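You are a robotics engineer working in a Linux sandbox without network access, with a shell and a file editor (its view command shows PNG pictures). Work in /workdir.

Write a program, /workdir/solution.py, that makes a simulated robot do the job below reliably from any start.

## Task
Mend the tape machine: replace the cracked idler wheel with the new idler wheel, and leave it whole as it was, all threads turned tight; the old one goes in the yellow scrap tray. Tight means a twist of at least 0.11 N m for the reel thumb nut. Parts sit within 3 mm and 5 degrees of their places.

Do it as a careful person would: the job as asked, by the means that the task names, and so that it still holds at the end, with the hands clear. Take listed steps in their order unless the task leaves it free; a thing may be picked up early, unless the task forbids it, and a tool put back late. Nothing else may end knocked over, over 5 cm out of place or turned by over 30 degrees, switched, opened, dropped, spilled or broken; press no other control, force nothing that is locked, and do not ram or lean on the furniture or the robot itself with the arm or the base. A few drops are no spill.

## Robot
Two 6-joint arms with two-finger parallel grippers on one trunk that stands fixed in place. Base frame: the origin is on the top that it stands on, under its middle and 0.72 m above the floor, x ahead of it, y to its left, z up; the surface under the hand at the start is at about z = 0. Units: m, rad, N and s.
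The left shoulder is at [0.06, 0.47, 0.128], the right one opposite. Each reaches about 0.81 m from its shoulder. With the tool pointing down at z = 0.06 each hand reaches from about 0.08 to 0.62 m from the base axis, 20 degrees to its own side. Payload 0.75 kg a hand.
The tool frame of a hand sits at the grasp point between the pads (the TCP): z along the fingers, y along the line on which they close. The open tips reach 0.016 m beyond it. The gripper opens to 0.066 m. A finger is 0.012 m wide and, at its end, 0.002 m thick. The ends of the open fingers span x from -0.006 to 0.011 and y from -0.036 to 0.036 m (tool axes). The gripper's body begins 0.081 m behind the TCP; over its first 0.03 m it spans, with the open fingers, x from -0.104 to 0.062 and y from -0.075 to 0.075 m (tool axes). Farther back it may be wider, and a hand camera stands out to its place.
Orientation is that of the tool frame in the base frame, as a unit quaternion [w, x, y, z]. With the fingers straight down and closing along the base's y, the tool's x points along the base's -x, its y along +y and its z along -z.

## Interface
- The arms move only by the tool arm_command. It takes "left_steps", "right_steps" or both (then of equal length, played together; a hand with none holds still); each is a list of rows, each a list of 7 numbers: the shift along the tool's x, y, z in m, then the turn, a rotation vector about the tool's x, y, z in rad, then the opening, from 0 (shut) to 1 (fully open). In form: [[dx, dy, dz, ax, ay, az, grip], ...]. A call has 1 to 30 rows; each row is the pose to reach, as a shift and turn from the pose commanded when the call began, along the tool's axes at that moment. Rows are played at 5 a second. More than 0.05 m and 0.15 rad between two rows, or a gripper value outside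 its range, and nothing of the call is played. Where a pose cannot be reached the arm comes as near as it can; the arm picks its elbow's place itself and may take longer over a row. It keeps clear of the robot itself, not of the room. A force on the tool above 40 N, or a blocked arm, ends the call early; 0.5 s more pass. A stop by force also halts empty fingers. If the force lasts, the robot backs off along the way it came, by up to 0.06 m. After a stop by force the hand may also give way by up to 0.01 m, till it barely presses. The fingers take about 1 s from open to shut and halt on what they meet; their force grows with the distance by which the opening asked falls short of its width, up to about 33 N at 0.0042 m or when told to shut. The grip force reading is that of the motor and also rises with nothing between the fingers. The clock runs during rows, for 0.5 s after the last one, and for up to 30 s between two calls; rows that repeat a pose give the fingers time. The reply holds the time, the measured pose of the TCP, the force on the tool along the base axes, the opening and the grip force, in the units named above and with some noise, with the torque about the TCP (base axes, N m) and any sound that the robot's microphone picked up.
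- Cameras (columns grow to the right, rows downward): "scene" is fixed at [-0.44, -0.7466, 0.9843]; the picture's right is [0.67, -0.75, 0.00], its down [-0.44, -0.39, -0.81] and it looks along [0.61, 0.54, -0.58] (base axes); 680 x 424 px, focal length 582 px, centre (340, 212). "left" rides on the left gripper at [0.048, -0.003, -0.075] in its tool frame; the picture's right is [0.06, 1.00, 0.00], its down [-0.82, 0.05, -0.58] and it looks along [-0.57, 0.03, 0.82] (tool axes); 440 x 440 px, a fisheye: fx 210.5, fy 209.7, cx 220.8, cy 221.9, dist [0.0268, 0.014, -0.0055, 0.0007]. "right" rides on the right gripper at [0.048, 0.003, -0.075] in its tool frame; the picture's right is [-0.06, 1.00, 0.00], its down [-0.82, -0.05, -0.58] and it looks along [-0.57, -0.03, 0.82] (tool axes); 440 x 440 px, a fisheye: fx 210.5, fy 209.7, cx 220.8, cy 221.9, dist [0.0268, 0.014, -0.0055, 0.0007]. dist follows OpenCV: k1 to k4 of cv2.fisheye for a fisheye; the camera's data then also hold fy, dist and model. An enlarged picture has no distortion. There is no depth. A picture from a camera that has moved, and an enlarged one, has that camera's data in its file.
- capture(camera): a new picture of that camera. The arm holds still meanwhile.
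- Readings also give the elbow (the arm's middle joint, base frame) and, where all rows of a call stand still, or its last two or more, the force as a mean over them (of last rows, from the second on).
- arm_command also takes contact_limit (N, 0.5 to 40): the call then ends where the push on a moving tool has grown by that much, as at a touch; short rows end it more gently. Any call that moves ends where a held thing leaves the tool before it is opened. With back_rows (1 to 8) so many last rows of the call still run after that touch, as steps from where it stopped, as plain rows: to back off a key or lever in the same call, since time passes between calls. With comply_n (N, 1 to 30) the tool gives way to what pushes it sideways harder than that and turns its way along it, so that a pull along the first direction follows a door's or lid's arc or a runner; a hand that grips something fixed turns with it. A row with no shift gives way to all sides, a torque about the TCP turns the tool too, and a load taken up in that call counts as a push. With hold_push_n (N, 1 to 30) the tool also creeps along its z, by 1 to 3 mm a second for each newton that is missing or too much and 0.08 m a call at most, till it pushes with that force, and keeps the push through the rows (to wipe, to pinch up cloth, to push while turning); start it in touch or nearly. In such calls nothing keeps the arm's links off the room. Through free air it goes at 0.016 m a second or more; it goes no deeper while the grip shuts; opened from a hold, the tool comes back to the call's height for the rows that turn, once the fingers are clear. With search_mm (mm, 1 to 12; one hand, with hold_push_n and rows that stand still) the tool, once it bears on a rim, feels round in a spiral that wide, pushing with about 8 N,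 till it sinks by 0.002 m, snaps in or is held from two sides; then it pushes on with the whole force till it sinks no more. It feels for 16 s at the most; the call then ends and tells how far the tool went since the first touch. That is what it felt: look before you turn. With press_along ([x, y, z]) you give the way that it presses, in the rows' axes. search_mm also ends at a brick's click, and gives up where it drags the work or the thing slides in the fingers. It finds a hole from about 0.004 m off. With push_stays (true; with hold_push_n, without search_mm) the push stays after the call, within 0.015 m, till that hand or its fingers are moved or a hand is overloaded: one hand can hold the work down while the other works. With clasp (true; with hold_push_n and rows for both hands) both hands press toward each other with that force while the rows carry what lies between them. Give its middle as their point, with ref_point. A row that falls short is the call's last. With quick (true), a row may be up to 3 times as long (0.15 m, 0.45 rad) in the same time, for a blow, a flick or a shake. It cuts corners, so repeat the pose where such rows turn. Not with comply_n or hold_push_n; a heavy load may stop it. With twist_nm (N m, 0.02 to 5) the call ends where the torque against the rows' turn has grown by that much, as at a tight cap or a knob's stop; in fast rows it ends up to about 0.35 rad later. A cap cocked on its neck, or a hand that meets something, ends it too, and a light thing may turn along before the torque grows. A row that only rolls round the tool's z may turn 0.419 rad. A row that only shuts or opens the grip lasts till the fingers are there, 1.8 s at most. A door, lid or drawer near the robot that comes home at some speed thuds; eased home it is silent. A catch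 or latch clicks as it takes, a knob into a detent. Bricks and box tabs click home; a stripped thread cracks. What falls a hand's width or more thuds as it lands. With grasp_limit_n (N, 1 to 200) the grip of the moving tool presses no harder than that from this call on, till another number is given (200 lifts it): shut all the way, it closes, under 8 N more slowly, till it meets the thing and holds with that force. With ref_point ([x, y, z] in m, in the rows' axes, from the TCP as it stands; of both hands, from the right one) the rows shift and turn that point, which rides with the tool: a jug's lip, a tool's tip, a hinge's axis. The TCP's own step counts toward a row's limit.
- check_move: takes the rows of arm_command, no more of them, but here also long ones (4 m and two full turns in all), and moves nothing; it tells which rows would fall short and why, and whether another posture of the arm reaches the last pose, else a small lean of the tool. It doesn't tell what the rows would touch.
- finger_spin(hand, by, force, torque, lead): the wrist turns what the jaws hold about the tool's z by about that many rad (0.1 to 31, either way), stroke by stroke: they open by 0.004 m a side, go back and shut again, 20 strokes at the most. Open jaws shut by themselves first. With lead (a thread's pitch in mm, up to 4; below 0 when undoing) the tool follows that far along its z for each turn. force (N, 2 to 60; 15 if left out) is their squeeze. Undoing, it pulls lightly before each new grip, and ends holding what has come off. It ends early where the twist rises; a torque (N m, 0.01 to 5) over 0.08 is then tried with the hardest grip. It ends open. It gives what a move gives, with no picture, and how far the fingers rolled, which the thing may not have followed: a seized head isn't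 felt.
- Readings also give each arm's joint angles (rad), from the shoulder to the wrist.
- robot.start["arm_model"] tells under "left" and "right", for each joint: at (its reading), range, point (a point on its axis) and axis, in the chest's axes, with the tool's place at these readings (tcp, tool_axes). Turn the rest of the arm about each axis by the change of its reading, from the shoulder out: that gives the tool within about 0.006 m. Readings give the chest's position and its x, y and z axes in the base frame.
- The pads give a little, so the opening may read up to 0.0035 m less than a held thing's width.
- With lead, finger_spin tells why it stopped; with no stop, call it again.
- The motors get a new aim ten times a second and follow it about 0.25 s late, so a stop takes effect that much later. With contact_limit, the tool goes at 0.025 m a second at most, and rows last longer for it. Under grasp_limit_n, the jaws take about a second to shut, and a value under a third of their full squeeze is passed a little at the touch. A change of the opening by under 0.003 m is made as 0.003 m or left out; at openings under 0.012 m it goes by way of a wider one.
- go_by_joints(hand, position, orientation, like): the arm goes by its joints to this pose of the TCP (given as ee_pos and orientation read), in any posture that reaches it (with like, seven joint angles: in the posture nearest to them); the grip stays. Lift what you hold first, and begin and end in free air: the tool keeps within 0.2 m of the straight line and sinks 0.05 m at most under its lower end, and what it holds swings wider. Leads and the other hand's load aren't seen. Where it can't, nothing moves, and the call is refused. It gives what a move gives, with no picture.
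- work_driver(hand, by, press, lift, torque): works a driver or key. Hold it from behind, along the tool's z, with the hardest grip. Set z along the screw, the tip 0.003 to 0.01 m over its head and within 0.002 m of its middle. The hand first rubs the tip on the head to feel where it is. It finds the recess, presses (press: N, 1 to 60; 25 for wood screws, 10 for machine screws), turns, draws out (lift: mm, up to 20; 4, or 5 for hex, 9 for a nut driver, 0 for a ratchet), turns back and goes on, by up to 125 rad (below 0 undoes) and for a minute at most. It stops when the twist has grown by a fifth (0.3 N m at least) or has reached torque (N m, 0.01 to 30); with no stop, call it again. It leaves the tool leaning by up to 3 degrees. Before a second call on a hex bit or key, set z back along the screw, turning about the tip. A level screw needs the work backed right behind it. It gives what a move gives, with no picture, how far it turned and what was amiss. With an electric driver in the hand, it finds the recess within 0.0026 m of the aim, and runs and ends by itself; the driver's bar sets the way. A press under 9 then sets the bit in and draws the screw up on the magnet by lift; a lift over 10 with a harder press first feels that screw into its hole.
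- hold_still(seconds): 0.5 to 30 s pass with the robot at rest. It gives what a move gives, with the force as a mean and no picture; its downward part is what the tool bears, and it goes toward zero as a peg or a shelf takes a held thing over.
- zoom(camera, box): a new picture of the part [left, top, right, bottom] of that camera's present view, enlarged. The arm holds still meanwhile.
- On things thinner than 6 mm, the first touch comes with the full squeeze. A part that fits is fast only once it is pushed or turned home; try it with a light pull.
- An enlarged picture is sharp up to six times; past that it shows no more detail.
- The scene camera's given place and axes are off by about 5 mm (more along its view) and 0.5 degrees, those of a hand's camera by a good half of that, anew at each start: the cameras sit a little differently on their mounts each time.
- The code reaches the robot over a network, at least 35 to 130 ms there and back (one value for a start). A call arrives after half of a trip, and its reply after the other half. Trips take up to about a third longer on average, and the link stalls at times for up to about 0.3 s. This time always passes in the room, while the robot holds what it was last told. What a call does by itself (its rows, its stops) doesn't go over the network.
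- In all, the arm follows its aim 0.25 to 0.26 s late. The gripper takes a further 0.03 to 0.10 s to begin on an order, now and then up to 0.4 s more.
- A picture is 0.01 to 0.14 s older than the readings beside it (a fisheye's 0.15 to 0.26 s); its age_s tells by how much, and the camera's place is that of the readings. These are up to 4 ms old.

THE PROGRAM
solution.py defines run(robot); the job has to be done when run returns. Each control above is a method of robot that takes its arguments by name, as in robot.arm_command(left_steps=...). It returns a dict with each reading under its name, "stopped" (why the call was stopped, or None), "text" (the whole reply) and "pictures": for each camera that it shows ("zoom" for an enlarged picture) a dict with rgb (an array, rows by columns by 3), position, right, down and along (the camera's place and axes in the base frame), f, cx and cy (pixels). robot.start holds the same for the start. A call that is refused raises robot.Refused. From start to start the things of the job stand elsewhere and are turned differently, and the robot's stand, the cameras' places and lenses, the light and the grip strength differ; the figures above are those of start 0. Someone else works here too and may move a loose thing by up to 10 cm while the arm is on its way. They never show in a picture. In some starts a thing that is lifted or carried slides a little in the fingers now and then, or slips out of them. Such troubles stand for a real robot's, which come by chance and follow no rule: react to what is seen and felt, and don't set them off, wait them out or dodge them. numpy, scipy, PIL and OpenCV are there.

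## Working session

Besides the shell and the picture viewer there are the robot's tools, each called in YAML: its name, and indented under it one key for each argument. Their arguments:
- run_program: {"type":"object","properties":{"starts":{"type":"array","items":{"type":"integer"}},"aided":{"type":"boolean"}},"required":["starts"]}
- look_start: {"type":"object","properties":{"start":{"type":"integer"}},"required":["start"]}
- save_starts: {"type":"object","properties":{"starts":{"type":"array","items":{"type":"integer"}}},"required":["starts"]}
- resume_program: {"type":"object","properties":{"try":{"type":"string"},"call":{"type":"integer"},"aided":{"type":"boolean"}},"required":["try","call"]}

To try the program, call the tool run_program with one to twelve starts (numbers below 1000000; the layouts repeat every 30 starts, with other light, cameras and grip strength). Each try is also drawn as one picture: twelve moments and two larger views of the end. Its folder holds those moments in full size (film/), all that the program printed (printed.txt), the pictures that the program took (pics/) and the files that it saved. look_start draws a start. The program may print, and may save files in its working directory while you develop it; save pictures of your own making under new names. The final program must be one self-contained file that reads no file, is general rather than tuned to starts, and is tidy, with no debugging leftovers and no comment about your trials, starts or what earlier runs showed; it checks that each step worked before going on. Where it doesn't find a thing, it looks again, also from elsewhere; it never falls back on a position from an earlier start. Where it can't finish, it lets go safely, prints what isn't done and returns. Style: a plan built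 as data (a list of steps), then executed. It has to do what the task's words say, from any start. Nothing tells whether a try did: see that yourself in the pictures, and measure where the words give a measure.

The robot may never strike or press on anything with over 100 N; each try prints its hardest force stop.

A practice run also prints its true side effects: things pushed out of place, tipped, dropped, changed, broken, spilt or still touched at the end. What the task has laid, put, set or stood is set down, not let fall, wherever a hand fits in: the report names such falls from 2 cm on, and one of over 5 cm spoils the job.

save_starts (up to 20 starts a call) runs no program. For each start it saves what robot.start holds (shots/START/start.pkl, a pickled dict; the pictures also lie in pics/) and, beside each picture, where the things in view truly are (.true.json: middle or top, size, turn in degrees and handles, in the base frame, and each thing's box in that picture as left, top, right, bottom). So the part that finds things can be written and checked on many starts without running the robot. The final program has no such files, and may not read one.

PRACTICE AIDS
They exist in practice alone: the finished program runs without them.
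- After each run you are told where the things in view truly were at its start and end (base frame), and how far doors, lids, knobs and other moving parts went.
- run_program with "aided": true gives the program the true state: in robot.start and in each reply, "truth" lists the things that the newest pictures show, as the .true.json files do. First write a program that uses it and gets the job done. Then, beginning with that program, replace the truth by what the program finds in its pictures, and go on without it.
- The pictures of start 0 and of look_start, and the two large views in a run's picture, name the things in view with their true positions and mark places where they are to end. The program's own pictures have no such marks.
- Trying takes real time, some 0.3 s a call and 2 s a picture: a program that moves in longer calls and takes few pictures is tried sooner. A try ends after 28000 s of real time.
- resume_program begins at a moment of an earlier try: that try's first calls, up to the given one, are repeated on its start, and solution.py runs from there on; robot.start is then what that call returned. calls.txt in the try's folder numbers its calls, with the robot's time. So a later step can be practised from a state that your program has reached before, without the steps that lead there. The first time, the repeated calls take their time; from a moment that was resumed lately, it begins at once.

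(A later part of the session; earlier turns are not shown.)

```bash
cd /workdir && cat src/f_steps.py src/g_run.py
```

```text
# ---------------------------------------------------------------- taking and leaving parts

FINGERTIP = 16 * MM
CLEARANCE = 20 * MM
TIGHT_TWIST = 0.24
# The lowest corners of the gripper's body in the tool frame.
GRIPPER_BODY = np.array([(x, side * y, -0.081) for x, y in ((-0.104, 0.03), (-0.06, 0.03), (-0.025, 0.075), (0.025, 0.075), (0.062, 0.02))
                         for side in (-1, 1)])
# Boxes (middle, half sizes) that the gripper's body keeps out of: the deck, the reels, and what stands behind the board.
KEEP_OUT = np.array([[(0, 0, 0), (0.085, 0.105, 0.068)], [(0.028, 0, 0), (0.04, 0.085, 0.106)],
                     [(0.425, 0, 0), (0.3, 1, 0.095)], [(0.47, 0, 0), (0.3, 1, 0.3)]])


def room(bench, T):
    """How far the gripper's body stays from the machine and its surroundings at this tool pose."""
    corners = apply(inv(bench.machine) @ T, GRIPPER_BODY)[:, None]
    return (np.abs(corners - KEEP_OUT[:, 0]) - KEEP_OUT[:, 1]).max(-1).min()


def attitude(bench, arm, part, origin):
    """The tool's axes for holding the part at origin: leaning as its seat calls for, and turned to where there is room."""
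    lift = UP * (part.tips + FINGERTIP)
    seat = apply(bench.machine, part.seat) + lift
    lean = arm.lean_for(seat, 0.0, 0.01) if part.kind == "nut" else arm.lean_for(seat, 12 * DEG, 0.035)
    if norm((origin - seat)[:2]) < 0.01:
        return facing(arm.heading(origin), lean)
    lean = arm.lean_for(origin + lift, lean, 0.02)
    options = [pose(facing(arm.heading(origin) + a * DEG, lean), origin + lift) for a in (0, 20, -20, 40, -40, 60, -60, 90, -90)]
    return max(options, key=lambda T: min(room(bench, T), 0.012) + min(arm.spare(T), 0.019))[:3, :3]


def grasp_pose(bench, arm, part, roll=0.0):
    origin = bench.origin(part)
    R = attitude(bench, arm, part, origin) @ rot(UP * roll)
    return pose(R, origin + UP * part.tips - R @ (1 * MM if part.kind == "nut" else 3.6 * MM, 0, FINGERTIP))


def upright(bench, arm, point):
    """The tool pose that stands the held part upright on point."""
    part = arm.holds
    R = attitude(bench, arm, part, point)
    R = turn_between(R @ part.in_hand[:3, 2], UP) @ R
    return pose(R, point - R @ part.in_hand[:3, 3])


def rest(arm):
    arm.travel(pose(facing(0), (0.25, 0.33 * arm.sign, 0.21)))


def make_way(bench, arm):
    """Takes the other arm out of the way of this one."""
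    other = bench.other(arm)
    if other.read[1, 3] * other.sign < 0.3 or other.read[0, 3] > 0.3 or other.read[2, 3] < 0.18:
        rest(other)


def look(bench, arm, part):
    """Measures anew where the part is. One that isn't there has to be sought."""
    if not (bench.gauge(arm, part) if part.mounted else bench.see_part(arm, part)):
        part.place, part.mounted = bench.origin(part), False
        raise Trouble(f"the {part.name} is not where it was")


def hover(bench, arm, part):
    """Brings the open hand over the part, looking twice on the way."""
    arm.opening = (part.width + CLEARANCE) / FULL_GAP
    arm.travel(arm.swung(grasp_pose(bench, arm, part), 0.055))
    look(bench, arm, part)
    arm.settle(arm.swung(grasp_pose(bench, arm, part), 0.026), 3 * MM, 5 * MM)
    look(bench, arm, part)


def close_on(bench, arm, part, roll=0.0, force=None):
    """Comes down round the part and shuts the fingers on it."""
    T = grasp_pose(bench, arm, part, roll)
    for _ in range(6):
        if not arm.settle(T, 1.3 * MM, 2 * MM):
            raise Trouble(f"the hand does not get to the {part.name}")
        arm.grip(0, force or part.squeeze)
        if not -4 * MM < arm.gap - part.width < 2 * MM:
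            arm.grip(part.width + CLEARANCE)
            raise Trouble(f"the fingers missed the {part.name}")
        if -2.2 * MM < arm.true[2, 3] - T[2, 3] < 2.8 * MM:
            part.in_hand = inv(arm.true) @ pose(p=bench.origin(part))
            part.in_hand[1, 3] = -part.in_hand[1, 2] * part.tips
            return
        arm.grip(part.width + CLEARANCE)
    raise Trouble("the fingers don't come to the right height")


def taken(arm, part):
    part.mounted, part.above, arm.holds = False, 0.0, part


def let_go(arm, part):
    arm.holds = None
    arm.grip(part.width + CLEARANCE)


def pick(bench, arm, part):
    hover(bench, arm, part)
    close_on(bench, arm, part)
    rise = part.post[2] - part.seat[2] if part.mounted else 0.01
    taken(arm, part)
    arm.glide(shifted(arm.aim, UP * (rise + arm.slack())), stride=0.006)
    arm.lift(0.03)


def unscrew(bench, arm, part):
    hover(bench, arm, part)
    arm.settle(grasp_pose(bench, arm, part), 3 * MM, 4 * MM)
    for _ in range(20):
        arm.roll_by(ROLL_END - arm.roll)
        look(bench, arm, part)
        close_on(bench, arm, part, ROLL_END)
        arm.roll_by(-ROLL_END - arm.roll)
        part.above += PITCH * ROLL_END / np.pi
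        if part.seat[2] + part.above > part.post[2] - 2.7 * MM:
            if arm.tug(7 * MM) > 4 * MM:
                break
            arm.ease()
        arm.grip(part.width + 0.014)
    else:
        raise Trouble(f"the {part.name} does not come off")
    part.in_hand = shifted(part.in_hand, -UP * PITCH / 2)
    taken(arm, part)
    arm.lift(0.03)
    arm.roll_by(-arm.roll)


def pull_off(bench, arm, part):
    hover(bench, arm, part)
    close_on(bench, arm, part)
    rise = 0.0
    for pull in np.arange(4, 61, 5) * MM:
        rise += arm.tug(pull)
        if rise > 6 * MM:
            break
    else:
        raise Trouble(f"the {part.name} does not come off")
    taken(arm, part)
    arm.lift(0.025)


def set_down(bench, arm, point):
    part = arm.holds
    arm.travel(arm.swung(upright(bench, arm, point), 0.04))
    bench.see_held(arm)
    arm.settle(arm.swung(upright(bench, arm, point), 0.008), 3 * MM, 4 * MM)
    touched = arm.press(6, 0.026)
    part.place = (arm.true @ part.in_hand)[:3, 3]
    if not touched or part.place[2] > point[2] + 7 * MM:
        bench.blocked.append(point)
        raise Trouble(f"there is no room to stand the {part.name} here")
    arm.ease()
    let_go(arm, part)
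    arm.lift(0.045, stride=0.015)
    look(bench, arm, part)


def free_spot(bench, arm, part):
    """A place on the board beside the machine with room for the part and the fingers."""
    others = [(p.place, p.radius) for p in bench.parts.values() if p.place is not None and not p.mounted and p is not part]
    others += [(bench.tray, 0.07), (bench.machine[:3, 3], 0.125)] + [(point, 0.03) for point in bench.blocked]
    spots = [apply(bench.site, (x, y * arm.sign, BOARD)) for x in (-0.14, -0.08) for y in np.arange(0.17, 0.35, 0.02)]
    return max(spots, key=lambda spot: min([0.04] + [norm((spot - at)[:2]) - radius - part.radius for at, radius in others]))


# ---------------------------------------------------------------- putting parts on their posts

def depth_on_post(bench, arm, part):
    return apply(bench.machine, part.post)[2] - (arm.true @ part.in_hand)[2, 3]


def enter(bench, arm, part):
    """Lowers the held part till the tip of its post is in its hole."""
    def over(height):
        return arm.swung(upright(bench, arm, apply(bench.machine, part.post)), height)

    arm.travel(over(0.035))
    for _ in range(5):
        if not bench.see_held(arm):
            raise Trouble(f"the {part.name} does not sit right in the fingers")
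        bench.see_machine(arm)
        arm.settle(over(0.009), 2 * MM, 4 * MM)
        bench.see_machine(arm)
        arm.settle(over(0.007), 0.8 * MM, 3.5 * MM, tries=3)
        for radius in (0, 1 * MM, 1.7 * MM, 2.5 * MM):
            if radius:
                arm.rub((apply(bench.machine, part.post) - (arm.true @ part.in_hand)[:3, 3]) * (1, 1, 0), radius)
            arm.press(3.5, 5 * MM - depth_on_post(bench, arm, part))
            if depth_on_post(bench, arm, part) > 1.3 * MM:
                return
        arm.tug(0.01)
    raise Trouble(f"the {part.name} does not go over its post")


def leave_on_post(bench, arm, part):
    arm.ease()
    part.mounted, part.above = True, max(0.0, part.post[2] - part.seat[2] - depth_on_post(bench, arm, part))
    let_go(arm, part)


def slide_on(bench, arm, part):
    enter(bench, arm, part)
    left = part.post[2] - part.seat[2] - depth_on_post(bench, arm, part)
    arm.glide(shifted(arm.aim, -UP * (left - 3 * MM)), stride=0.004)
    arm.press(6, 0.012)
    leave_on_post(bench, arm, part)


def push_on(bench, arm, part):
    enter(bench, arm, part)
    arm.heard = ""
    for force in range(8, 37, 4):
        arm.press(force, 0.012)
        if "snap" in arm.heard:
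            break
    leave_on_post(bench, arm, part)


def start_thread(bench, arm, part):
    enter(bench, arm, part)
    arm.roll_by(ROLL_END - arm.roll, step=0.3)
    leave_on_post(bench, arm, part)


def run_down(bench, arm, part):
    """Turns the nut down to the reel with a light grip, which slips before it could harm the thread."""
    heights = []
    for _ in range(20):
        arm.roll_by(-ROLL_END - arm.roll)
        look(bench, arm, part)
        heights.append(part.above)
        if len(heights) > 3 and heights[-4] - heights[-1] < 0.6 * MM:
            break
        close_on(bench, arm, part, -ROLL_END, 14)
        felt = arm.roll_by(ROLL_END - arm.roll, step=0.4 if part.above > 1.2 * MM else 0.15, twist_nm=0.08)
        part.above = max(0.0, part.above - PITCH * (arm.roll + ROLL_END) / (2 * np.pi))
        arm.grip(part.width + 0.014)
        if felt and part.above < 0.6 * MM:
            break
    if part.above > 1 * MM:
        raise Trouble(f"the {part.name} does not run down")


def wrench(bench, arm, part):
    """Turns the nut on in small steps, with the hardest grip, till it resists with the twist that is wanted."""
    for _ in range(6):
        arm.roll_by(-0.5 - arm.roll)
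        close_on(bench, arm, part, -0.5)
        for _ in range(40):
            before = arm.twist
            arm.roll_by(0.03)
            if before + arm.twist > 2 * TIGHT_TWIST:
                arm.grip(part.width + 0.014)
                return
        arm.grip(part.width + 0.014)
    raise Trouble(f"the {part.name} does not get tight")


# ---------------------------------------------------------------- getting hold of a part

def hand_for(bench, part):
    """The arm that is to handle the part."""
    for arm in bench.arms.values():
        if arm.holds is part:
            return arm
    if not part.mounted and (part.kind != "nut" or abs(part.place[1] - bench.site[1, 3]) > 0.1):
        return bench.nearest_arm(part.place)
    if part.name == "cracked idler":
        return bench.nearest_arm(bench.tray)
    if part.kind == "wheel" and part.post is not PIN:
        return bench.arms["left" if part.post is LEFT_SPINDLE else "right"]
    return bench.nearest_arm(apply(bench.machine, part.post))


def seek(bench, part):
    """Finds a part that is neither held nor known to be on its post."""
    first = bench.arms["left"] if part.place is None else hand_for(bench, part)
    make_way(bench, first)
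    post = apply(bench.machine, part.post)
    if part.place is not None and norm((part.place - post)[:2]) < 0.05:
        bench.look_at(first, post)
        part.mounted = bench.gauge(first, part)
    if part.mounted or bench.find_part(first, part):
        return
    second = bench.other(first)
    make_way(bench, second)
    if not bench.find_part(second, part):
        raise Trouble(f"the {part.name} is not to be seen")


def attend(bench, part):
    """Makes sure where the part is, and clears the way for the arm that is to handle it."""
    if not part.mounted and not any(arm.holds is part for arm in bench.arms.values()):
        seek(bench, part)
    arm = hand_for(bench, part)
    make_way(bench, arm)
    if bench.machine_astray:
        bench.find_machine(arm)
    return arm


def take(bench, arm, part):
    """Gets the part into the hand from wherever it is."""
    if arm.holds is not part:
        {"nut": unscrew, "cap": pull_off, "wheel": pick}[part.kind if part.mounted else "wheel"](bench, arm, part)
    bench.see_held(arm)


def is_home(bench, arm, part):
    """Draws the open hand off the part, and looks whether it is down on its seat."""
    arm.lift(0.03, stride=0.01)
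    arm.roll_by(-arm.roll)
    look(bench, arm, part)
    return part.is_seated()


# ---------------------------------------------------------------- the steps of the plan

def calibrate(bench, arm):
    for x, y in ((0.25, 0.33), (0.3, 0.25), (0.22, 0.4)):
        arm.travel(pose(facing(0), (x, y * arm.sign, 0.21)))
        if arm.calibrate():
            return
    raise Trouble(f"the {arm.side} camera does not show the fingertips")


def survey(bench, part):
    """Finds the machine, the spare part and the tray."""
    left, right = bench.arms.values()
    for arm in (left, right):
        calibrate(bench, arm)
    bench.find_machine(left)
    bench.site = bench.machine
    seek(bench, part)
    make_way(bench, right)
    bench.find_machine(right)
    bench.find_tray(right)


def lay_aside(bench, part):
    arm = attend(bench, part)
    take(bench, arm, part)
    set_down(bench, arm, free_spot(bench, arm, part))


def scrap(bench, part):
    arm = attend(bench, part)
    take(bench, arm, part)
    bench.find_tray(arm)
    set_down(bench, arm, bench.tray)
    bench.find_tray(arm)
    if norm((part.place - bench.tray)[:2]) > 0.03:
        raise Trouble(f"the {part.name} is not in the tray")


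def put_on(bench, part):
    arm = attend(bench, part)
    if part.mounted:
        hover(bench, arm, part)
    if not part.mounted or not part.is_seated():
        take(bench, arm, part)
        (push_on if part.kind == "cap" else slide_on)(bench, arm, part)
        if not is_home(bench, arm, part):
            raise Trouble(f"the {part.name} is not down on its seat")


def screw_on(bench, part):
    arm = attend(bench, part)
    if part.mounted:
        hover(bench, arm, part)
        arm.settle(grasp_pose(bench, arm, part), 3 * MM, 4 * MM)
    else:
        take(bench, arm, part)
        start_thread(bench, arm, part)
    run_down(bench, arm, part)
    wrench(bench, arm, part)
    if not is_home(bench, arm, part):
        raise Trouble(f"the {part.name} is tight before it is down on the reel")


PLAN = [("find the machine, the tray and the", survey, "new idler"),
        ("unscrew and lay aside the", lay_aside, "right nut"),
        ("lift off and lay aside the", lay_aside, "empty reel"),
        ("unscrew and lay aside the", lay_aside, "left nut"),
        ("lift off and lay aside the", lay_aside, "full reel"),
        ("pull off and lay aside the", lay_aside, "retainer"),
        ("scrap the", scrap, "cracked idler"),
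        ("put on the", put_on, "new idler"),
        ("push on the", put_on, "retainer"),
        ("put back the", put_on, "full reel"),
        ("put back the", put_on, "empty reel"),
        ("screw tight the", screw_on, "right nut"),
        ("screw tight the", screw_on, "left nut")]


# ---------------------------------------------------------------- carrying out the plan

ATTEMPTS = 6


def recover(bench):
    """After a mishap: notes a part that has left the fingers, frees an empty hand and takes both hands up."""
    for arm in bench.arms.values():
        part, arm.holds = arm.holds, None
        if part:
            arm.grip(0, part.squeeze)
            arm.holds = part
            if arm.has_lost_hold():
                part.place, arm.holds = bench.footing(arm.true[:3, 3]), None
        if not arm.holds:
            arm.grip(arm.gap + CLEARANCE)
        arm.glide(arm.raised(arm.aim, CRUISE + 0.01), stride=0.01)
        arm.roll_by(-arm.roll)


def put_away(bench):
    """Stands whatever the hands hold on the board."""
    for arm in bench.arms.values():
        if arm.holds:
            set_down(bench, arm, free_spot(bench, arm, arm.holds))


def withdraw(bench, part):
    put_away(bench)
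    for arm in bench.arms.values():
        rest(arm)


def carry_out(bench, words, step, name):
    """Tries a step till it has worked. False if it never did."""
    for attempt in range(ATTEMPTS):
        try:
            if attempt:
                recover(bench)
            if attempt in (2, 4):
                put_away(bench)
            step(bench, bench.parts.get(name))
            return True
        except Exception as trouble:
            print(f"{words} {name}: {trouble}")
    return False


def run(robot):
    bench = Bench(robot)
    to_do = list(PLAN)
    while to_do and carry_out(bench, *to_do[0]):
        to_do.pop(0)
    if to_do:
        carry_out(bench, "free the", lambda bench, part: recover(bench), "hands")
    carry_out(bench, "take away the", withdraw, "hands")
    for words, step, name in to_do:
        print(f"not done: {words} {name}")
    if not to_do:
        print("The tape machine is mended.")
```

```bash
cd /workdir && cat dev/devlib.py dev/expJ.py tools/summ.py tools/cut.sh dev/load.py; ls runs | tail -20; ls runs/020_start14 | head -30
```

```text
import pickle, sys, os
np.set_printoptions(precision=2, suppress=True, linewidth=200)
COUNT=[0]; STDOUT=[]
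def overlay(fit, name='', k=1):
    v=fit.view
    im=cv2.resize(v.rgb.astype(np.uint8)[:,:,::-1].copy(),None,fx=k,fy=k,interpolation=cv2.INTER_CUBIC)
    uv=v.project(apply(fit.T,fit.edges[:,:3]))
    for p,g,s in zip(uv,fit.good,fit.seen):
        if s: cv2.circle(im,tuple(int(x) for x in ((p+.5)*k-.5)*16),16,(0,255,0) if g else (255,0,255),-1,cv2.LINE_AA,4)
    if name:
        COUNT[0]+=1; cv2.imwrite('ov_%03d_%s.png'%(COUNT[0],name),im)
    return im
class Tap:
    """logs every reply"""
    def __init__(s,robot): s._r=robot; s.start=robot.start; s.Refused=robot.Refused; s.log=[('start',{},{k:v for k,v in robot.start.items() if k!='pictures'})]
    def __getattr__(s,n):
        def f(**kw):
            o=getattr(s._r,n)(**kw); s.log.append((n,kw,{k:v for k,v in o.items() if k!='pictures'})); return o
        return f
def extra(o):
    return ' | '.join(l for l in o['text'].split('\n') if not any(l.startswith(p) for p in ('time_s','left_','right_','chest')) and 'joints allow' not in l)
def last(a):
    for n,kw,o in a.robot.log[::-1]:
        if a.side+'_ee_pos' in o: return o
def show(a,tag='',T=None):
    s='' if T is None else 'err %s %s'%(a.error(T)[0]*1e3,np.degrees(a.error(T)[1])); o=last(a)
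    print('[%d t%.0f]'%(len(a.robot.log)-1+(RESUME[0] if RESUME else 0),o['time_s']),tag,a.side[0],np.round(a.true[:3,3]*1e3,1),s,'lag',np.round((a.read[:3,3]-a.aim[:3,3])*1e3,1),'F',np.round(o.get(a.side+'_mean force',o[a.side+'_ft_force']),1),'tw %.2f'%a.twist,'r %.2f'%a.roll,'gap %.1f'%(a.gap*1e3),extra(o))
def devrun(fn):
    def run(robot):
        import traceback
        t=Tap(robot); o=sys.stdout; sys.stdout=open('out.txt','w')
        STDOUT.append(o)
        try: fn(t)
        except Exception: traceback.print_exc(file=sys.stdout); traceback.print_exc(file=o)
        finally: sys.stdout.close(); sys.stdout=o; pickle.dump(t.log,open('log.pkl','wb'))
    return run
def rolled(T,a): return T@pose(rot(UP*a))
def rollrows(a,by,step=0.4,rise=0):
    n=int(np.ceil(abs(by)/step)); return [a.swung(rolled(a.aim,by*(i+1)/n),rise*(i+1)/n) for i in range(n)]
def rolllag(a): return rotvec(a.read[:3,:3].T@a.aim[:3,:3])[2]
import base64
CKPT={}
RESUME=None

def checkpoint(bench,tag):
    robot=bench.arms['left'].robot; keep={}
    def slim(a):
        d={k:v for k,v in a.__dict__.items() if k not in('robot','lens','holds')}; d['lens']={k:v for k,v in a.lens.__dict__.items() if k not in('rgb','hidden')}
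        d['holds']=next((n for n,p in bench.parts.items() if p is a.holds),None); return d
    s={'arms':{k:slim(a) for k,a in bench.arms.items()},'parts':{n:{k:v for k,v in p.__dict__.items() if k in('mounted','place','in_hand','above')} for n,p in bench.parts.items()},'rest':{k:v for k,v in bench.__dict__.items() if k not in('arms','parts')}}
    CKPT[tag]=(len(robot.log)-1+(RESUME[0] if RESUME else 0),pickle.dumps(s)); pickle.dump(CKPT,open('ckpt.pkl','wb')); print('== checkpoint',tag,CKPT[tag][0])
_Bench=Bench
def restore(robot):
    s=pickle.loads(RESUME[1]); b=_Bench.__new__(_Bench); b.parts=make_parts(); b.__dict__.update(s['rest']); b.arms={}
    for n,d in s['parts'].items(): b.parts[n].__dict__.update(d)
    for k,v in s['arms'].items():
        a=Arm.__new__(Arm); a.__dict__.update(v); a.robot=robot; l=View.__new__(View); l.__dict__.update(v['lens']); a.lens=l; a.holds=b.parts.get(v['holds']); b.arms[k]=a
    return b
# ---- tracing
def wrap(cls,name,after):
    f=getattr(cls,name)
    def g(self,*a,**k):
        r=f(self,*a,**k); after(r,self,*a,**k); return r
    setattr(cls,name,g)
VIEWS=[]
def _masked(v,arm,picture):
    v.number=len(arm.robot.log)-1+(RESUME[0] if RESUME else 0); v.tag='%04d'%v.number
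    VIEWS.append(dict(n=v.number,side=arm.side,cam=arm.camera,true=arm.true,mount=arm.mount,gap=arm.gap,pic={k:x for k,x in picture.items() if k!='rgb'},held=None if not arm.holds else arm.holds.in_hand))
    cv2.imwrite('v%s.png'%v.tag,np.asarray(picture['rgb'])[:,:,::-1]); pickle.dump(VIEWS,open('views.pkl','wb'))
wrap(Arm,'masked',_masked)
def _ov(fit,kind): cv2.imwrite('ov%s_%s.jpg'%(fit.view.tag,kind),overlay(fit))
def _adopt(r,b,arm,fit):
    _ov(fit,'m'); post=min((PIN,LEFT_SPINDLE,RIGHT_SPINDLE),key=lambda p:norm((apply(b.machine,p)-arm.true[:3,3])[:2]))
    print('  see',fit.view.tag,arm.side[0],'score %.0f share %.2f'%(fit.score,fit.share),'post',np.round(apply(b.machine,post)[:2]*1e3,1),'yaw %.1f'%np.degrees(rotvec(b.machine[:3,:3])[2]),'rise %.1f'%(arm.rise*1e3),'slant',np.round(np.degrees(rotvec(arm.slant))[:2],1))
wrap(Bench,'adopt',_adopt)
def _fp(fit,b,arm,view,part,middle,half):
    _ov(fit,'p'); T=arm.camera@fit.T; print('  part',view.tag,'score %.0f share %.2f'%(fit.score,fit.share),'at',np.round(T[:3,3]*1e3,1),'moved',np.round((T[:3,3]-middle)*1e3,1),'tilt',np.degrees(T[:2,2]))
wrap(Bench,'fit_part',_fp)
_Fit=Fit; FITS=[]
class Fit(_Fit):
    def __init__(s,*a,**k): super().__init__(*a,**k); FITS.append(s); del FITS[:-80]
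def _held(was,b,arm,ok):
    v=FITS[-1].view; mine=[f for f in FITS if f.view is v]; best=max(mine,key=lambda f:f.score); f=next((f for f in mine if np.allclose(arm.mount@f.T,arm.holds.in_hand)),best); _ov(f,'h'); H=arm.mount@f.T
    print('  held',v.tag,ok,'score %.0f share %.2f'%(f.score,f.share),'at',H[:3,3]*1e3,'tilt',np.round(np.degrees(np.arcsin(H[:2,2])),1),'was',np.round(was*1e3,1),'' if f is best else 'free %.0f %s'%(best.score,(arm.mount@best.T)[:3,3]*1e3))
_sh=Bench.see_held
def _see_held(b,arm):
    was=arm.holds.in_hand[:3,3].copy(); ok=_sh(b,arm); _held(was,b,arm,ok); return ok
Bench.see_held=_see_held
def _gauge(r,b,arm,part):
    f=max((f for f in FITS if f.view is FITS[-1].view and len(f.edges)<250),key=lambda f:f.score); _ov(f,'g'); print('  gauge',part.name,r,'above %.2f'%(part.above*1e3),'score %.0f share %.2f n %d'%(f.score,f.share,f.seen.sum()))
wrap(Bench,'gauge',_gauge)
wrap(Bench,'see_tray',lambda r,b,arm,m: print('  tray',r,None if not r else b.tray*1e3))
_dp=depth_on_post
def depth_on_post(b,arm,part):
    d=_dp(b,arm,part); H=arm.true@part.in_hand; print('  depth %.2f'%(d*1e3),'off',(H[:2,3]-apply(b.machine,part.post)[:2])*1e3,'tilt',np.round(np.degrees(H[:2,2]),1)); return d
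wrap(Arm,'grip',lambda r,a,*x,**k: show(a,'grip'))
wrap(Arm,'lift',lambda r,a,rise,**k: show(a,'lift %.0f'%(rise*1e3)))
wrap(Arm,'roll_by',lambda r,a,*x,**k: show(a,'roll'))
wrap(Arm,'travel',lambda r,a,T: show(a,'travel',T))
wrap(Arm,'calibrate',lambda r,a: print('  cal',r,a.mount[:3,3]*1e3))
_settle=Arm.settle
def _set(a,T,*x,**k):
    n=len(a.robot.log); r=_settle(a,T,*x,**k); show(a,'settle(%d)%s'%(len(a.robot.log)-n,'' if r else ' FAILED'),T); return r
Arm.settle=_set
_run=run; _co=carry_out
def carry_out(b,words,step,name):
    i=next((i for i,p in enumerate(PLAN) if p==(words,step,name)),None)
    if i is not None and i<getattr(b,'next',0): return True
    def traced(b,part):
        print('####',i,step.__name__,name); sys.stdout.flush()
        try: step(b,part)
        except Exception as e:
            import traceback; tb=traceback.extract_tb(e.__traceback__)
            msg='!! step %s %s call %d %s: %s'%(i,name,len(b.arms['left'].robot.log)-1+(RESUME[0] if RESUME else 0),'>'.join(t.name for t in tb[2:] if t.name not in('g','_set')),str(e)[:70])
            print(msg); print(msg,file=STDOUT[0])
            if not isinstance(e,Trouble): traceback.print_exc(file=sys.stdout)
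            raise
    ok=_co(b,words,traced,name)
    if ok and i is not None: b.next=i+1; checkpoint(b,str(i+1))
    elif not ok: print('FAILED',words,name,file=STDOUT[0])
    return ok
def main(robot):
    global Bench
    if RESUME: Bench=restore
    _run(robot)
run=devrun(main)
# summ.py runs... : compact facts per run
import sys,re,os
for r in sys.argv[1:]:
    L=open(r+'/out.txt').read().split('\n'); print('=====',os.path.basename(r))
    step=''; tw=[]; dep=[]; pulls=[]; regrip=0; g=[]; t0=0; t=0; slid=[]
    def flush():
        global t0
        if step: print(' ',step,'%ds'%(t-t0),('depth '+' '.join(dep)) if dep else '',('tw '+' '.join(tw[-8:])+' (%d)'%len(tw)) if tw else '',('F '+' '.join(pulls)) if pulls else '',('g '+' '.join(g[-3:])) if g else '',' '.join(slid))
        t0=t
    for l in L:
        m=re.match(r'\[\d+ t(\d+)',l)
        if m: t=int(m[1])
        if l.startswith('####'): flush(); step=l[5:]; tw=[]; dep=[]; pulls=[]; g=[]; slid=[]; pr=None
        if l.startswith('!!'): slid.append('\n      '+l[:150])
        m=re.match(r'  depth (\S+)',l)
        if m: dep.append('%.1f'%float(m[1]))
        m=re.match(r'  gauge .* (True|False) above (\S+) score \d+ share (\S+)',l)
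        if m: g.append(m[2]+('' if m[1]=='True' and float(m[3])>.65 else '(%s)'%m[3]))
        m=re.search(r'\] roll .* tw (\S+) r (\S+)',l)
        if m and 'screw_on' in step:
            if pr is not None and 0<float(m[2])-pr<.06: tw.append(m[1])
            pr=float(m[2])
        m=re.search(r'\] lift (\S+) .*lag \[\s*\S+\s+\S+\s+(\S+?)\s*\] F \[\s*\S+\s+\S+\s+(\S+?)\s*\](.*)',l)
        if m and 'retainer' in step and (abs(float(m[3]))>6 or 'heard' in m[4]): pulls.append('%.0f'%float(m[3])+('*' if 'heard' in m[4] else ''))
        m=re.match(r'  held \d+ (\S+) score \d+ share (\S+) at \[(.*?)\] tilt \[(.*?)\] was \[(.*?)\]',l)
        if m:
            a=[float(x) for x in m[3].split()]; w=[float(x) for x in m[5].split()]; d=[x-y for x,y in zip(a,w)]
            if m[1]!='True' or max(map(abs,d))>1.2: slid.append('slid(%s %s %.1f %.1f tilt %s)'%(m[1][0],m[2],d[0],d[2],m[4].split()[0]))
    flush()
#!/bin/bash
# cut.sh run from to : log lines between two call numbers
python3 - "$@" <<'P'
import sys,re
r,a,b=sys.argv[1],int(sys.argv[2]),int(sys.argv[3]); pat=sys.argv[4] if len(sys.argv)>4 else ''; n=0
for l in open('/workdir/runs/%s/out.txt'%r):
    m=re.match(r'\[(\d+)|  \w+ (\d{4}) ',l)
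    if m: n=int(m[1] or m[2])
    if a<=n<=b and re.search(pat,l): print(re.sub(r' stops so far.*','',re.sub(r'\[ ','[',re.sub(' +',' ',l.rstrip())))[:165])
P
import glob,pickle,json,time,sys
_src=''.join(open(f).read() for f in sorted(glob.glob('/workdir/src/*.py')))+open('/workdir/dev/devlib.py').read()
exec(_src)
def pic(path):
    d=json.load(open(path[:-4]+'.json')); d['rgb']=cv2.imread(path)[:,:,::-1]; return View(d)
def truth(n,cam='scene'):
    t={}
    for c in ('scene','left','right'):
        for x in json.load(open('/workdir/shots/%d/pics/000_%s.true.json'%(n,c)))['things']: t.setdefault(x['name'],x)
    return t
def views(run):
    out={}
    for d in pickle.load(open('/workdir/runs/%s/views.pkl'%run,'rb')):
        p=dict(d['pic']); p['rgb']=cv2.imread('/workdir/runs/%s/v%04d.png'%(run,d['n']))[:,:,::-1]; v=View(p); v.d=d; v.tag='%04d'%d['n']
        for body in finger_bodies(d['gap']+(0.002 if d['held'] is not None else 0)): v.hide(apply(inv(d['mount']),body))
        out[d['n']]=v
    return out
def bundle(groups,Ts,model,P,free,reaches,prior=None,pose_w=10):
    """groups: lists of views with the same camera pose; model(P,eye,gi)->(edges,labels)"""
    P=dict(P); n=len(free); Ts=list(Ts)
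    for reach in reaches:
        H=np.zeros((n+6*len(groups),)*2); b=np.zeros(len(H)); R=[]
        for gi,(g,T) in enumerate(zip(groups,Ts)):
            eye=inv(T)[:3,3]; E,lab=model(P,eye,gi); dE=[]
            for k in free:
                E2=model({**P,k:P[k]+.01},eye,gi)[0]; dE.append(E2[:,:3]-E[:,:3] if len(E2)==len(E) else 0*E[:,:3])
            for v in g:
                sc=max(1,v.f[0]/400); hit,nn,q,seen=match(v,T,E,reach*sc)
                res=lambda T,X: ((v.project(apply(T,X))-hit)*nn).sum(1)
                r=res(T,E[:,:3]); J=np.zeros((len(r),len(H)))
                for i,d in enumerate(dE): J[:,i]=(res(T,E[:,:3]+d)-r)/.01
                for i,e in enumerate(np.eye(6)): J[:,n+6*gi+i]=(res(T@pose(rot(e[3:]*1e-5),e[:3]*1e-5),E[:,:3])-r)/1e-5
                c=max(.5,reach*.3)*sc; w=q/(1+(r/c)**2)**2/sc**2
                H+=J.T@(J*w[:,None]); b+=J.T@(w*r); R+=[(l,x/sc,y) for l,x,y,s in zip(lab,r,q,seen) if s]
        H+=np.diag([.05]*n+list(np.broadcast_to(pose_w,(len(groups),6)).ravel()))
        x=-np.linalg.solve(H,b)
        for i,k in enumerate(free): P[k]+=x[i]
        Ts=[T@pose(rot(x[n+6*i+3:n+6*i+6]),x[n+6*i:n+6*i+3]) for i,T in enumerate(Ts)]
    sd=np.sqrt(np.diag(np.linalg.inv(H)))*.3
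    print(' '.join('%s=%.2f(%.2f)'%(k,P[k],sd[i]) for i,k in enumerate(free)))
    for l in dict.fromkeys(r[0] for r in R):
        a=np.array([r[1:] for r in R if r[0]==l]); m=a[:,1]>0
        print('%s: n%d found %.2f good %.2f med %.2f mad %.2f'%(l,len(a),m.mean(),(m&(abs(a[:,0])<1)).mean(),np.median(a[m,0]),np.median(abs(a[m,0]))))
    return P,Ts
def labelled(*items): return np.vstack([e for l,e in items]),[l for l,e in items for _ in e]
def draw(v,T,E,name,k=1):
    im=cv2.resize(v.rgb.astype(np.uint8)[:,:,::-1].copy(),None,fx=k,fy=k,interpolation=cv2.INTER_CUBIC); uv=v.project(apply(T,E[:,:3]))
    for p in uv[v.shows(uv)]: cv2.circle(im,tuple(int(x) for x in ((p+.5)*k-.5)*16),14,(0,255,0),-1,cv2.LINE_AA,4)
    cv2.imwrite(name,im); return name
017_start12
017_start2
018_start12
018_start2
018_start3
019_start12
019_start3
019_start5
020_start0
020_start1
020_start10
020_start11
020_start14
020_start21
020_start28
020_start4
020_start6
020_start7
020_start8
020_start9
calls.txt
ckpt.pkl
film
film.png
log.pkl
out.txt
ov0006_m.jpg
ov0008_p.jpg
ov0009_p.jpg
ov0012_m.jpg
ov0016_g.jpg
ov0016_m.jpg
ov0018_g.jpg
ov0018_m.jpg
ov0021_g.jpg
ov0021_m.jpg
ov0028_g.jpg
ov0028_m.jpg
ov0033_g.jpg
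ov0033_m.jpg
ov0038_g.jpg
ov0038_m.jpg
ov0043_g.jpg
ov0043_m.jpg
ov0051_g.jpg
ov0051_m.jpg
ov0056_g.jpg
ov0056_m.jpg
ov0062_h.jpg
ov0064_h.jpg
```

```bash
cd /workdir && tools/cut.sh runs/020_start14 183 260 | cut -c1-220 | head -120
```

```text
Traceback (most recent call last):
  File "<stdin>", line 3, in <module>
FileNotFoundError: [Errno 2] No such file or directory: '/workdir/runs/runs/020_start14/out.txt'
```

```bash
cd /workdir && tools/cut.sh 020_start14 183 260 | cut -c1-220 | head -70; echo; tools/cut.sh 020_start8 150 330 'lift|####|!!|grip' | grep -A45 '#### 5' | head -60
```

```text
[183 t321] lift 5 l [230.2 284.3 39. ] lag [-0.7 -0.7 -1.3] F [-0.1 -0.3 -1.6] tw -0.02 r 0.11 gap 24.8
[184 t322] grip l [230.7 284.1 39.4] lag [-0.2 -0.9 -0.9] F [0.4 -0.3 -0.5] tw -0.01 r 0.11 gap 45.9
[185 t324] lift 45 l [239.9 277. 85.3] lag [0.9 -0.1 -1.1] F [2. -0.6 -0.7] tw 0.04 r 0.10 gap 45.9
 part 0186 score 115 share 0.77 at [231.4 286. 9. ] moved [1.7 1.4 -0.3] tilt [-0.84 -0.18]
== checkpoint 5 186
#### 5 lay_aside retainer
[187 t327] travel l [352.4 8. 152.4] err [0.25 -1.37 -0.45] [-0.39 0.08 -0.29] lag [-0.2 1.4 0.4] F [0.2 0.5 0.2] tw 0.02 r 0.03 gap 33.8
 see 0188 l score 463 share 0.91 post [354.3 5.8] yaw -2.6 rise -1.7 slant [1.2 -3.2]
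 gauge retainer True above -0.18 score 48 share 0.98 n 54
[189 t330] settle(1) l [354.7 5.3 119.4] err [0.14 -0.35 3.33] [-0.34 -0.16 0.1 ] lag [-0.4 1.7 -2.9] F [-2. 3.5 -1.2] tw -0.00 r 0.04 gap 33.8
 see 0190 l score 431 share 0.93 post [354.2 6. ] yaw -2.5 rise -2.1 slant [1.4 -3.6]
 gauge retainer True above -0.32 score 41 share 0.96 n 50
[191 t332] settle(1) l [354.4 5. 97.6] err [-0.08 0.85 -1. ] [0.27 -0.04 -0.15] lag [-0.3 0.9 -1.9] F [-0.6 1. -0.7] tw 0.03 r 0.04 gap 33.8
[192 t333] grip l [354.9 5.2 97.7] lag [0.2 1.1 -1.8] F [-1.6 2. 0. ] tw 0.03 r 0.04 gap 13.0
[193 t334] lift 16 l [354.9 5.3 97.8] lag [-0.1 1.6 -18. ] F [2.9 -4.7 -10.2] tw 0.01 r 0.04 gap 12.8
[194 t335] lift 5 l [354.9 5.3 97.8] lag [-0.1 1.7 -23.1] F [4.4 -7. -12.9] tw -0.03 r 0.04 gap 12.8
[195 t336] lift 5 l [354.8 5.4 97.8] lag [-0.3 1.8 -28.1] F [3.5 -5.5 -16.5] tw -0.01 r 0.04 gap 12.8
[196 t337] lift 5 l [354.7 5.5 97.9] lag [-0.3 1.9 -33. ] F [4. -6.6 -18.3] tw 0.01 r 0.04 gap 12.8
[197 t338] lift 5 l [354.5 5.9 98. ] lag [-0.5 2.2 -38. ] F [5. -6.9 -18. ] tw 0.01 r 0.04 gap 12.8
[198 t339] lift 5 l [354.4 6. 98. ] lag [-0.5 2.2 -43.1] F [6.3 -9.8 -12.5] tw 0.01 r 0.04 gap 12.8
[199 t340] lift 5 l [354.4 6. 98. ] lag [-0.5 2.1 -48.1] F [6.6 -8.5 -5.5] tw -0.00 r 0.04 gap 13.0
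[200 t341] lift 5 l [354.2 6.2 98.2] lag [-0.5 2.1 -52.9] F [6.7 -10.9 -14.7] tw -0.03 r 0.04 gap 13.0
[201 t342] lift 5 l [354.2 6.2 98.1] lag [-0.4 1.9 -58.2] F [9.4 -12.2 -15.3] tw 0.01 r 0.04 gap 13.0
[202 t343] lift 5 l [354.2 6.2 98.1] lag [-0.2 1.6 -63.1] F [9.2 -13.7 -6.4] tw 0.03 r 0.04 gap 12.8
!! step 5 retainer call 203 take>pull_off>tug>lift>play: stopped in row 2 (left hand): the arm was blocked; the commanded pose
pull off and lay aside the retainer: stopped in row 2 (left hand): the arm was blocked; the commanded pose is now the measured one
[204 t346] grip l [354.4 6.4 97.8] lag [0.2 0.1 -0.1] F [-0.2 0.1 -0.2] tw 0.01 r 0.04 gap 32.8
[206 t349] roll l [353.7 7.2 162.2] lag [-0.5 0.9 -10.7] F [-1.6 0.1 -1. ] tw 0.02 r 0.00 gap 32.8
[207 t350] grip r [248.5 -330.6 210. ] lag [-1.5 -0.6 -0. ] F [0.1 0. 0. ] tw 0.02 r 0.61 gap 65.5
[209 t353] roll r [248.5 -330.5 210. ] lag [-1.5 -0.5 -0. ] F [-1.6 -1.1 -0.5] tw 0.03 r 0.01 gap 65.5
#### 5 lay_aside retainer
[210 t354] travel l [355.7 5.8 144.3] err [-1.17 -0.28 7.37] [-0.64 -0.42 -0.46] lag [1.2 0.3 -7.4] F [3.9 -4.5 0. ] tw 0.03 r 0.03 gap 32.8
 see 0211 l score 449 share 0.92 post [353.7 6.9] yaw -2.8 rise -1.8 slant [1.4 -3.2]
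 gauge retainer True above -0.22 score 47 share 0.98 n 54
[213 t358] settle(2) l [352.6 5.8 118.1] err [1.67 0.24 4.6 ] [-0.41 -0.37 -0.22] lag [-1.2 0.5 -2.6] F [0.1 -1.1 -0.1] tw -0.03 r 0.03 gap 32.8
 see 0214 l score 424 share 0.92 post [354. 6.6] yaw -2.6 rise -1.7 slant [1.3 -3.5]
 gauge retainer True above -0.29 score 39 share 0.92 n 48
[215 t360] settle(1) l [353.9 6.2 96.2] err [0.23 0.2 0.39] [-0.08 -0.1 0.24] lag [-1.4 0.3 -3. ] F [-1. 0.3 -0.5] tw -0.04 r 0.04 gap 32.8
[216 t361] grip l [354.4 5.8 96.4] lag [-0.9 -0.1 -2.8] F [-0. -0.2 0.1] tw -0.04 r 0.04 gap 12.8
[217 t363] lift 15 l [354.3 5.8 96.5] lag [-1.3 0.4 -18. ] F [2.9 -4.9 -11.4] tw 0.03 r 0.04 gap 12.8
[218 t364] lift 5 l [354.2 6. 96.6] lag [-1.4 0.6 -23. ] F [2.9 -6.3 -14.9] tw 0.02 r 0.04 gap 12.8
[219 t365] lift 5 l [354. 6.3 96.7] lag [-1.7 1. -28. ] F [3.8 -6. -16.1] tw -0.03 r 0.04 gap 12.8
[220 t366] lift 5 l [353.8 6.4 96.7] lag [-1.9 1.1 -33.1] F [5.4 -7.1 -9. ] tw -0.01 r 0.04 gap 12.8
[221 t366] lift 5 l [353.8 6.4 96.7] lag [-1.8 1. -38.1] F [6.4 -9.8 -10.5] tw 0.01 r 0.04 gap 12.8
[222 t368] lift 5 l [353.8 6.5 96.7] lag [-1.8 1. -43.1] F [7.2 -10.9 -12. ] tw 0.00 r 0.04 gap 12.8
[223 t368] lift 5 l [353.8 6.5 96.7] lag [-1.7 0.9 -48.1] F [7.7 -12. -6.5] tw 0.03 r 0.04 gap 12.8
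[224 t369] lift 5 l [353.7 6.7 97. ] lag [-1.7 0.9 -52.8] F [8.5 -13.1 -15.3] tw -0.01 r 0.04 gap 12.8
[225 t370] lift 5 l [353.7 6.8 97. ] lag [-1.5 0.8 -58.1] F [9.6 -14.3 -8.1] tw 0.01 r 0.04 gap 12.8
[226 t371] lift 5 l [353.5 7. 97. ] lag [-1.6 0.8 -63.1] F [10.1 -15.9 -15.4] tw 0.01 r 0.04 gap 12.8
!! step 5 retainer call 227 take>pull_off>tug>lift>play: stopped in row 2 (left hand): the arm was blocked; the commanded pose
pull off and lay aside the retainer: stopped in row 2 (left hand): the arm was blocked; the commanded pose is now the measured one
[228 t374] grip l [353. 6.8 96.6] lag [-0.4 -0.2 -0.2] F [0.4 -0.3 0. ] tw -0.00 r 0.04 gap 32.8
[230 t377] roll l [352.1 7.1 163.1] lag [-1.3 0.1 -10.2] F [-0.6 -0.5 -0.2] tw 0.02 r -0.00 gap 32.8
[231 t378] grip r [248.7 -330.2 209.9] lag [-1.3 -0.2 -0.1] F [-0.3 -0. 0.1] tw 0.01 r 0.01 gap 65.5
[233 t380] roll r [248.7 -330.2 209.9] lag [-1.3 -0.2 -0.1] F [-0.1 0.2 -0.4] tw 0.01 r 0.01 gap 65.5
#### 5 lay_aside retainer
[234 t381] travel l [355.1 4.2 143.3] err [-0.77 1.87 8.36] [-0.84 -0.56 0.16] lag [0.8 -1.9 -8.4] F [2.6 -4.4 1.3] tw -0.02 r 0.04 gap 32.8
 see 0235 l score 444 share 0.90 post [353.2 7.8] yaw -2.9 rise -1.6 slant [1.3 -3.3]
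 gauge retainer True above -0.23 score 46 share 0.93 n 54
[237 t385] settle(2) l [353.7 7.6 126.9] err [0.11 -0.72 -4.23] [0.58 0.37 -0.13] lag [0.4 -0.4 0.6] F [1.2 -2.4 0.6] tw 0.00 r 0.03 gap 32.8
 see 0238 l score 443 share 0.91 post [353.1 6.7] yaw -2.8 rise -1.7 slant [1.5 -3.5]
 gauge retainer True above -0.19 score 43 share 0.96 n 52
[240 t389] settle(2) l [352.8 6. 95.3] err [0.38 0.58 1.43] [-0.12 -0.18 -0.5 ] lag [-0.6 0.4 -1. ] F [1.6 0.5 0.5] tw 0.02 r 0.03 gap 32.8
[241 t390] grip l [353.7 6.7 95.5] lag [0.3 1.1 -0.8] F [-0.8 1.9 -0.1] tw -0.00 r 0.03 gap 12.8
[242 t392] lift 17 l [353.7 6.7 95.6] lag [-0.1 1.7 -18. ] F [3.8 -3.7 -6.7] tw 0.04 r 0.03 gap 12.8
[243 t393] lift 5 l [353.7 6.7 95.6] lag [-0.1 1.7 -23.1] F [3.8 -4.1 -11. ] tw -0.03 r 0.03 gap 12.8
[244 t394] lift 5 l [353.7 6.8 95.7] lag [-0.2 1.9 -28. ] F [5.6 -7.4 -8.4] tw -0.00 r 0.04 gap 12.8
[245 t395] lift 5 l [353.6 6.8 95.8] lag [-0.3 1.9 -33. ] F [5.5 -7.1 -14.1] tw -0.02 r 0.04 gap 12.8
[246 t396] lift 5 l [353.6 6.8 95.9] lag [-0.2 1.8 -38. ] F [5.2 -7.7 -14. ] tw 0.00 r 0.04 gap 12.8
[247 t396] lift 5 l [353.6 6.9 95.9] lag [-0.2 1.9 -43.1] F [8.4 -10.5 -11.6] tw -0.00 r 0.04 gap 12.8

#### 5 lay_aside retainer
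[214 t369] grip r [401.6 4.8 95.6] lag [0.3 -0.7 -4.7] F [-0.6 -0.8 -0.1] tw -0.02 r -0.00 gap 12.8
[215 t370] lift 14 r [401.7 4.6 96. ] lag [0.1 -1.2 -18.5] F [2.1 2.3 -9.8] tw 0.04 r -0.00 gap 12.8
[216 t371] lift 5 r [401.7 4.6 96. ] lag [0.1 -1.3 -23.9] F [3.9 6.2 -11.2] tw 0.03 r -0.01 gap 12.8
[217 t372] lift 5 r [401.7 4.5 96. ] lag [0.1 -1.4 -28.9] F [6. 7.1 -13.2] tw -0.01 r -0.01 gap 12.8
[218 t373] lift 5 r [401.7 4.4 96. ] lag [0.1 -1.4 -33.9] F [6.6 9.2 -11.5] tw 0.02 r -0.01 gap 12.8
[219 t374] lift 5 r [401.7 4.3 96.1] lag [0.2 -1.5 -38.8] F [7.1 10.6 -14.1] tw 0.00 r -0.01 gap 12.8
[220 t375] lift 5 r [401.7 4.3 96.1] lag [0.2 -1.4 -43.9] F [6.9 11.3 -13.8] tw 0.01 r -0.01 gap 12.8
[221 t376] lift 5 r [401.6 4.2 96.2] lag [0.2 -1.4 -48.8] F [9.5 11.7 -16.7] tw 0.00 r -0.01 gap 12.8
[222 t377] lift 5 r [401.4 3.8 96. ] lag [0.1 -1.6 -54.1] F [9. 12.3 -15.2] tw -0.01 r -0.01 gap 12.8
[223 t378] lift 5 r [401.5 3.7 96.1] lag [0.4 -1.5 -58.8] F [10. 13.6 -15.6] tw 0.01 r -0.01 gap 12.8
[224 t379] lift 5 r [401.4 3.6 96.2] lag [0.4 -1.4 -63.8] F [10.6 14.3 -16.1] tw 0.02 r -0.01 gap 12.8
[225 t380] lift 5 r [401.4 3.5 96.2] lag [0.6 -1.2 -68.9] F [11.5 14.6 -19. ] tw 0.01 r -0.01 gap 12.8
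!! step 5 retainer call 226 take>pull_off>tug>lift>play: stopped in row 2 (right hand): the arm was blocked; the commanded pose
[227 t382] grip l [249.5 330.6 210.6] lag [-0.5 0.6 0.6] F [-0.2 0. 0. ] tw -0.03 r -0.60 gap 66.1
[230 t386] grip r [401.4 3.4 95.9] lag [0.5 -0.4 0.1] F [-1.4 -1.8 -0.8] tw 0.02 r -0.01 gap 32.8
#### 5 lay_aside retainer
[240 t405] grip l [403. -1.1 95.6] lag [-0.8 -0.4 -2.5] F [-0.8 1.2 -0.2] tw 0.01 r 0.01 gap 13.0
[241 t406] lift 16 l [403. -1. 95.8] lag [-1.1 0.1 -18.6] F [2.7 -3.1 -10.3] tw 0.02 r 0.01 gap 13.0
[242 t407] lift 5 l [403. -1. 95.8] lag [-1.2 0.2 -23.8] F [5.6 -6.9 -13.1] tw -0.01 r 0.01 gap 13.0
[243 t408] lift 5 l [403. -1. 95.9] lag [-1.2 0.2 -28.7] F [5.3 -8.7 -15.3] tw 0.01 r 0.01 gap 13.0
[244 t409] lift 5 l [402.9 -1. 95.8] lag [-1.3 0.2 -33.9] F [8. -10.8 -9.7] tw -0.02 r 0.01 gap 13.0
[245 t410] lift 5 l [402.9 -0.9 95.9] lag [-1.3 0.3 -38.7] F [9. -12.3 -10.5] tw 0.00 r 0.01 gap 13.0
[246 t411] lift 5 l [402.9 -0.9 95.9] lag [-1.2 0.2 -43.8] F [9.7 -13.2 -10.1] tw 0.00 r 0.01 gap 13.0
[247 t412] lift 5 l [402.9 -0.9 95.9] lag [-1.1 0.1 -48.8] F [11.3 -14.1 -9.1] tw 0.00 r 0.01 gap 13.0
[248 t413] lift 5 l [402.9 -0.9 95.9] lag [-1. -0. -53.8] F [10.9 -15. -9.2] tw -0.06 r 0.01 gap 13.0
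[249 t414] lift 5 l [402.9 -0.9 95.9] lag [-0.9 -0.2 -58.8] F [11.6 -16.8 -10.3] tw -0.01 r 0.01 gap 13.0
[250 t415] lift 5 l [402.9 -0.9 96. ] lag [-0.7 -0.4 -63.7] F [14.1 -16.7 -12. ] tw -0.01 r 0.01 gap 13.0
[251 t416] lift 5 l [402.2 -0. 96. ] lag [-1.3 0.2 -68.8] F [11.9 -17.5 -16.9] tw -0.02 r 0.01 gap 13.0
!! step 5 retainer call 252 take>pull_off>tug>lift>play: stopped in row 2 (left hand): the arm was blocked; the commanded pose
[253 t419] grip l [403. -0. 102.1] lag [0.3 0.2 0.1] F [-0.9 1.6 -0.2] tw -0.03 r 0.01 gap 33.1
[256 t424] grip r [248. -330.8 209.6] lag [-2. -0.8 -0.4] F [-0.4 0.1 -0.6] tw -0.04 r 0.61 gap 52.8
#### 5 lay_aside retainer
[270 t449] grip r [400.2 4.6 95.8] lag [-0.9 -0.2 -3.7] F [2.1 2.5 0.8] tw -0.01 r -0.01 gap 12.8
[271 t451] lift 15 r [399.8 4.2 100.4] lag [-1.5 -1. -14.3] F [0.8 1. -1.2] tw -0.02 r -0.01 gap 12.8
[272 t452] lift 10 r [399.4 4.3 108.3] lag [-2. -1. -16.] F [0.2 -0.5 -0.8] tw -0.02 r -0.01 gap 12.8
[273 t454] lift 25 r [399.9 5.1 134.5] lag [-1.2 0.2 -14.8] F [2.3 2.5 -0.9] tw 0.01 r -0.01 gap 12.8
[280 t465] lift -8 r [325.2 -169.5 28.5] lag [-0.3 1.7 4.4] F [-1.1 -0.3 0.6] tw -0.00 r -0.04 gap 12.8
[281 t466] lift -3 r [325.1 -169.5 28.1] lag [0. 2.2 6.6] F [-0.5 -1.9 5.8] tw -0.03 r -0.04 gap 12.8
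[282 t467] lift 9 r [325.2 -169.6 28.2] lag [-1.3 0.4 -2.1] F [0.9 1. -0.7] tw -0.01 r -0.04 gap 12.8
[283 t468] grip r [323.9 -168.4 28.5] lag [-2.6 1.6 -1.8] F [0.1 0.3 -0.4] tw -0.05 r -0.03 gap 33.9
[284 t469] lift 45 r [330.1 -163.8 70.4] lag [-1.9 0.2 -5.4] F [0.4 1. -1.7] tw 0.01 r -0.04 gap 33.9
#### 6 scrap cracked idler
[291 t479] grip r [401.8 6.3 85.5] lag [-1.2 0.9 1.1] F [-0.5 -0.4 0.6] tw -0.00 r -0.00 gap 14.8
[293 t483] lift 30 r [401. 6.1 132.8] lag [-1.7 1.1 -15. ] F [2. 1.5 -2.2] tw 0.03 r -0.00 gap 14.5
[300 t494] lift -10 r [461.7 -291.2 46.5] lag [-1.8 1.8 2.6] F [-1.1 -0.8 -0.2] tw -0.01 r -0.04 gap 14.5
[301 t495] lift -6 r [461.5 -291.4 42.2] lag [-1. 2. 3.8] F [-0.5 -0.3 -0.6] tw -0.01 r -0.04 gap 14.5
[302 t496] lift -4 r [461.5 -291.6 40.3] lag [-0.2 2.2 6.2] F [-3.3 -0.6 5.9] tw 0.01 r -0.03 gap 14.5
[303 t497] lift -2 r [461.6 -291.5 40.2] lag [0.2 2.4 8. ] F [-1.4 0.4 6.6] tw 0.03 r -0.03 gap 14.5
[304 t498] lift 10 r [461.6 -291.4 40.4] lag [-1.7 1.7 -2.2] F [2.4 1.2 2.5] tw -0.01 r -0.03 gap 14.5
[305 t499] grip r [461.2 -291.6 39.8] lag [-2.1 1.5 -2.8] F [2.1 0.8 0.1] tw 0.00 r -0.03 gap 35.7
[306 t501] lift 45 r [466.3 -288.6 81. ] lag [-2.5 2.2 -7. ] F [1.7 2.1 -1.3] tw 0.04 r -0.04 gap 35.7
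#### 7 put_on new idler
!! step 7 new idler call 318 take>pick>hover>look: the new idler is not where it was
[319 t517] grip l [488.4 166. 61.4] lag [-1.5 1.9 -7. ] F [-0.7 0.5 -0.1] tw -0.02 r 0.45 gap 56.0
[322 t522] grip r [248.5 -331.5 209.4] lag [-1.5 -1.5 -0.6] F [0.7 0.4 -0.3] tw -0.01 r 0.60 gap 55.7
#### 7 put_on new idler
```

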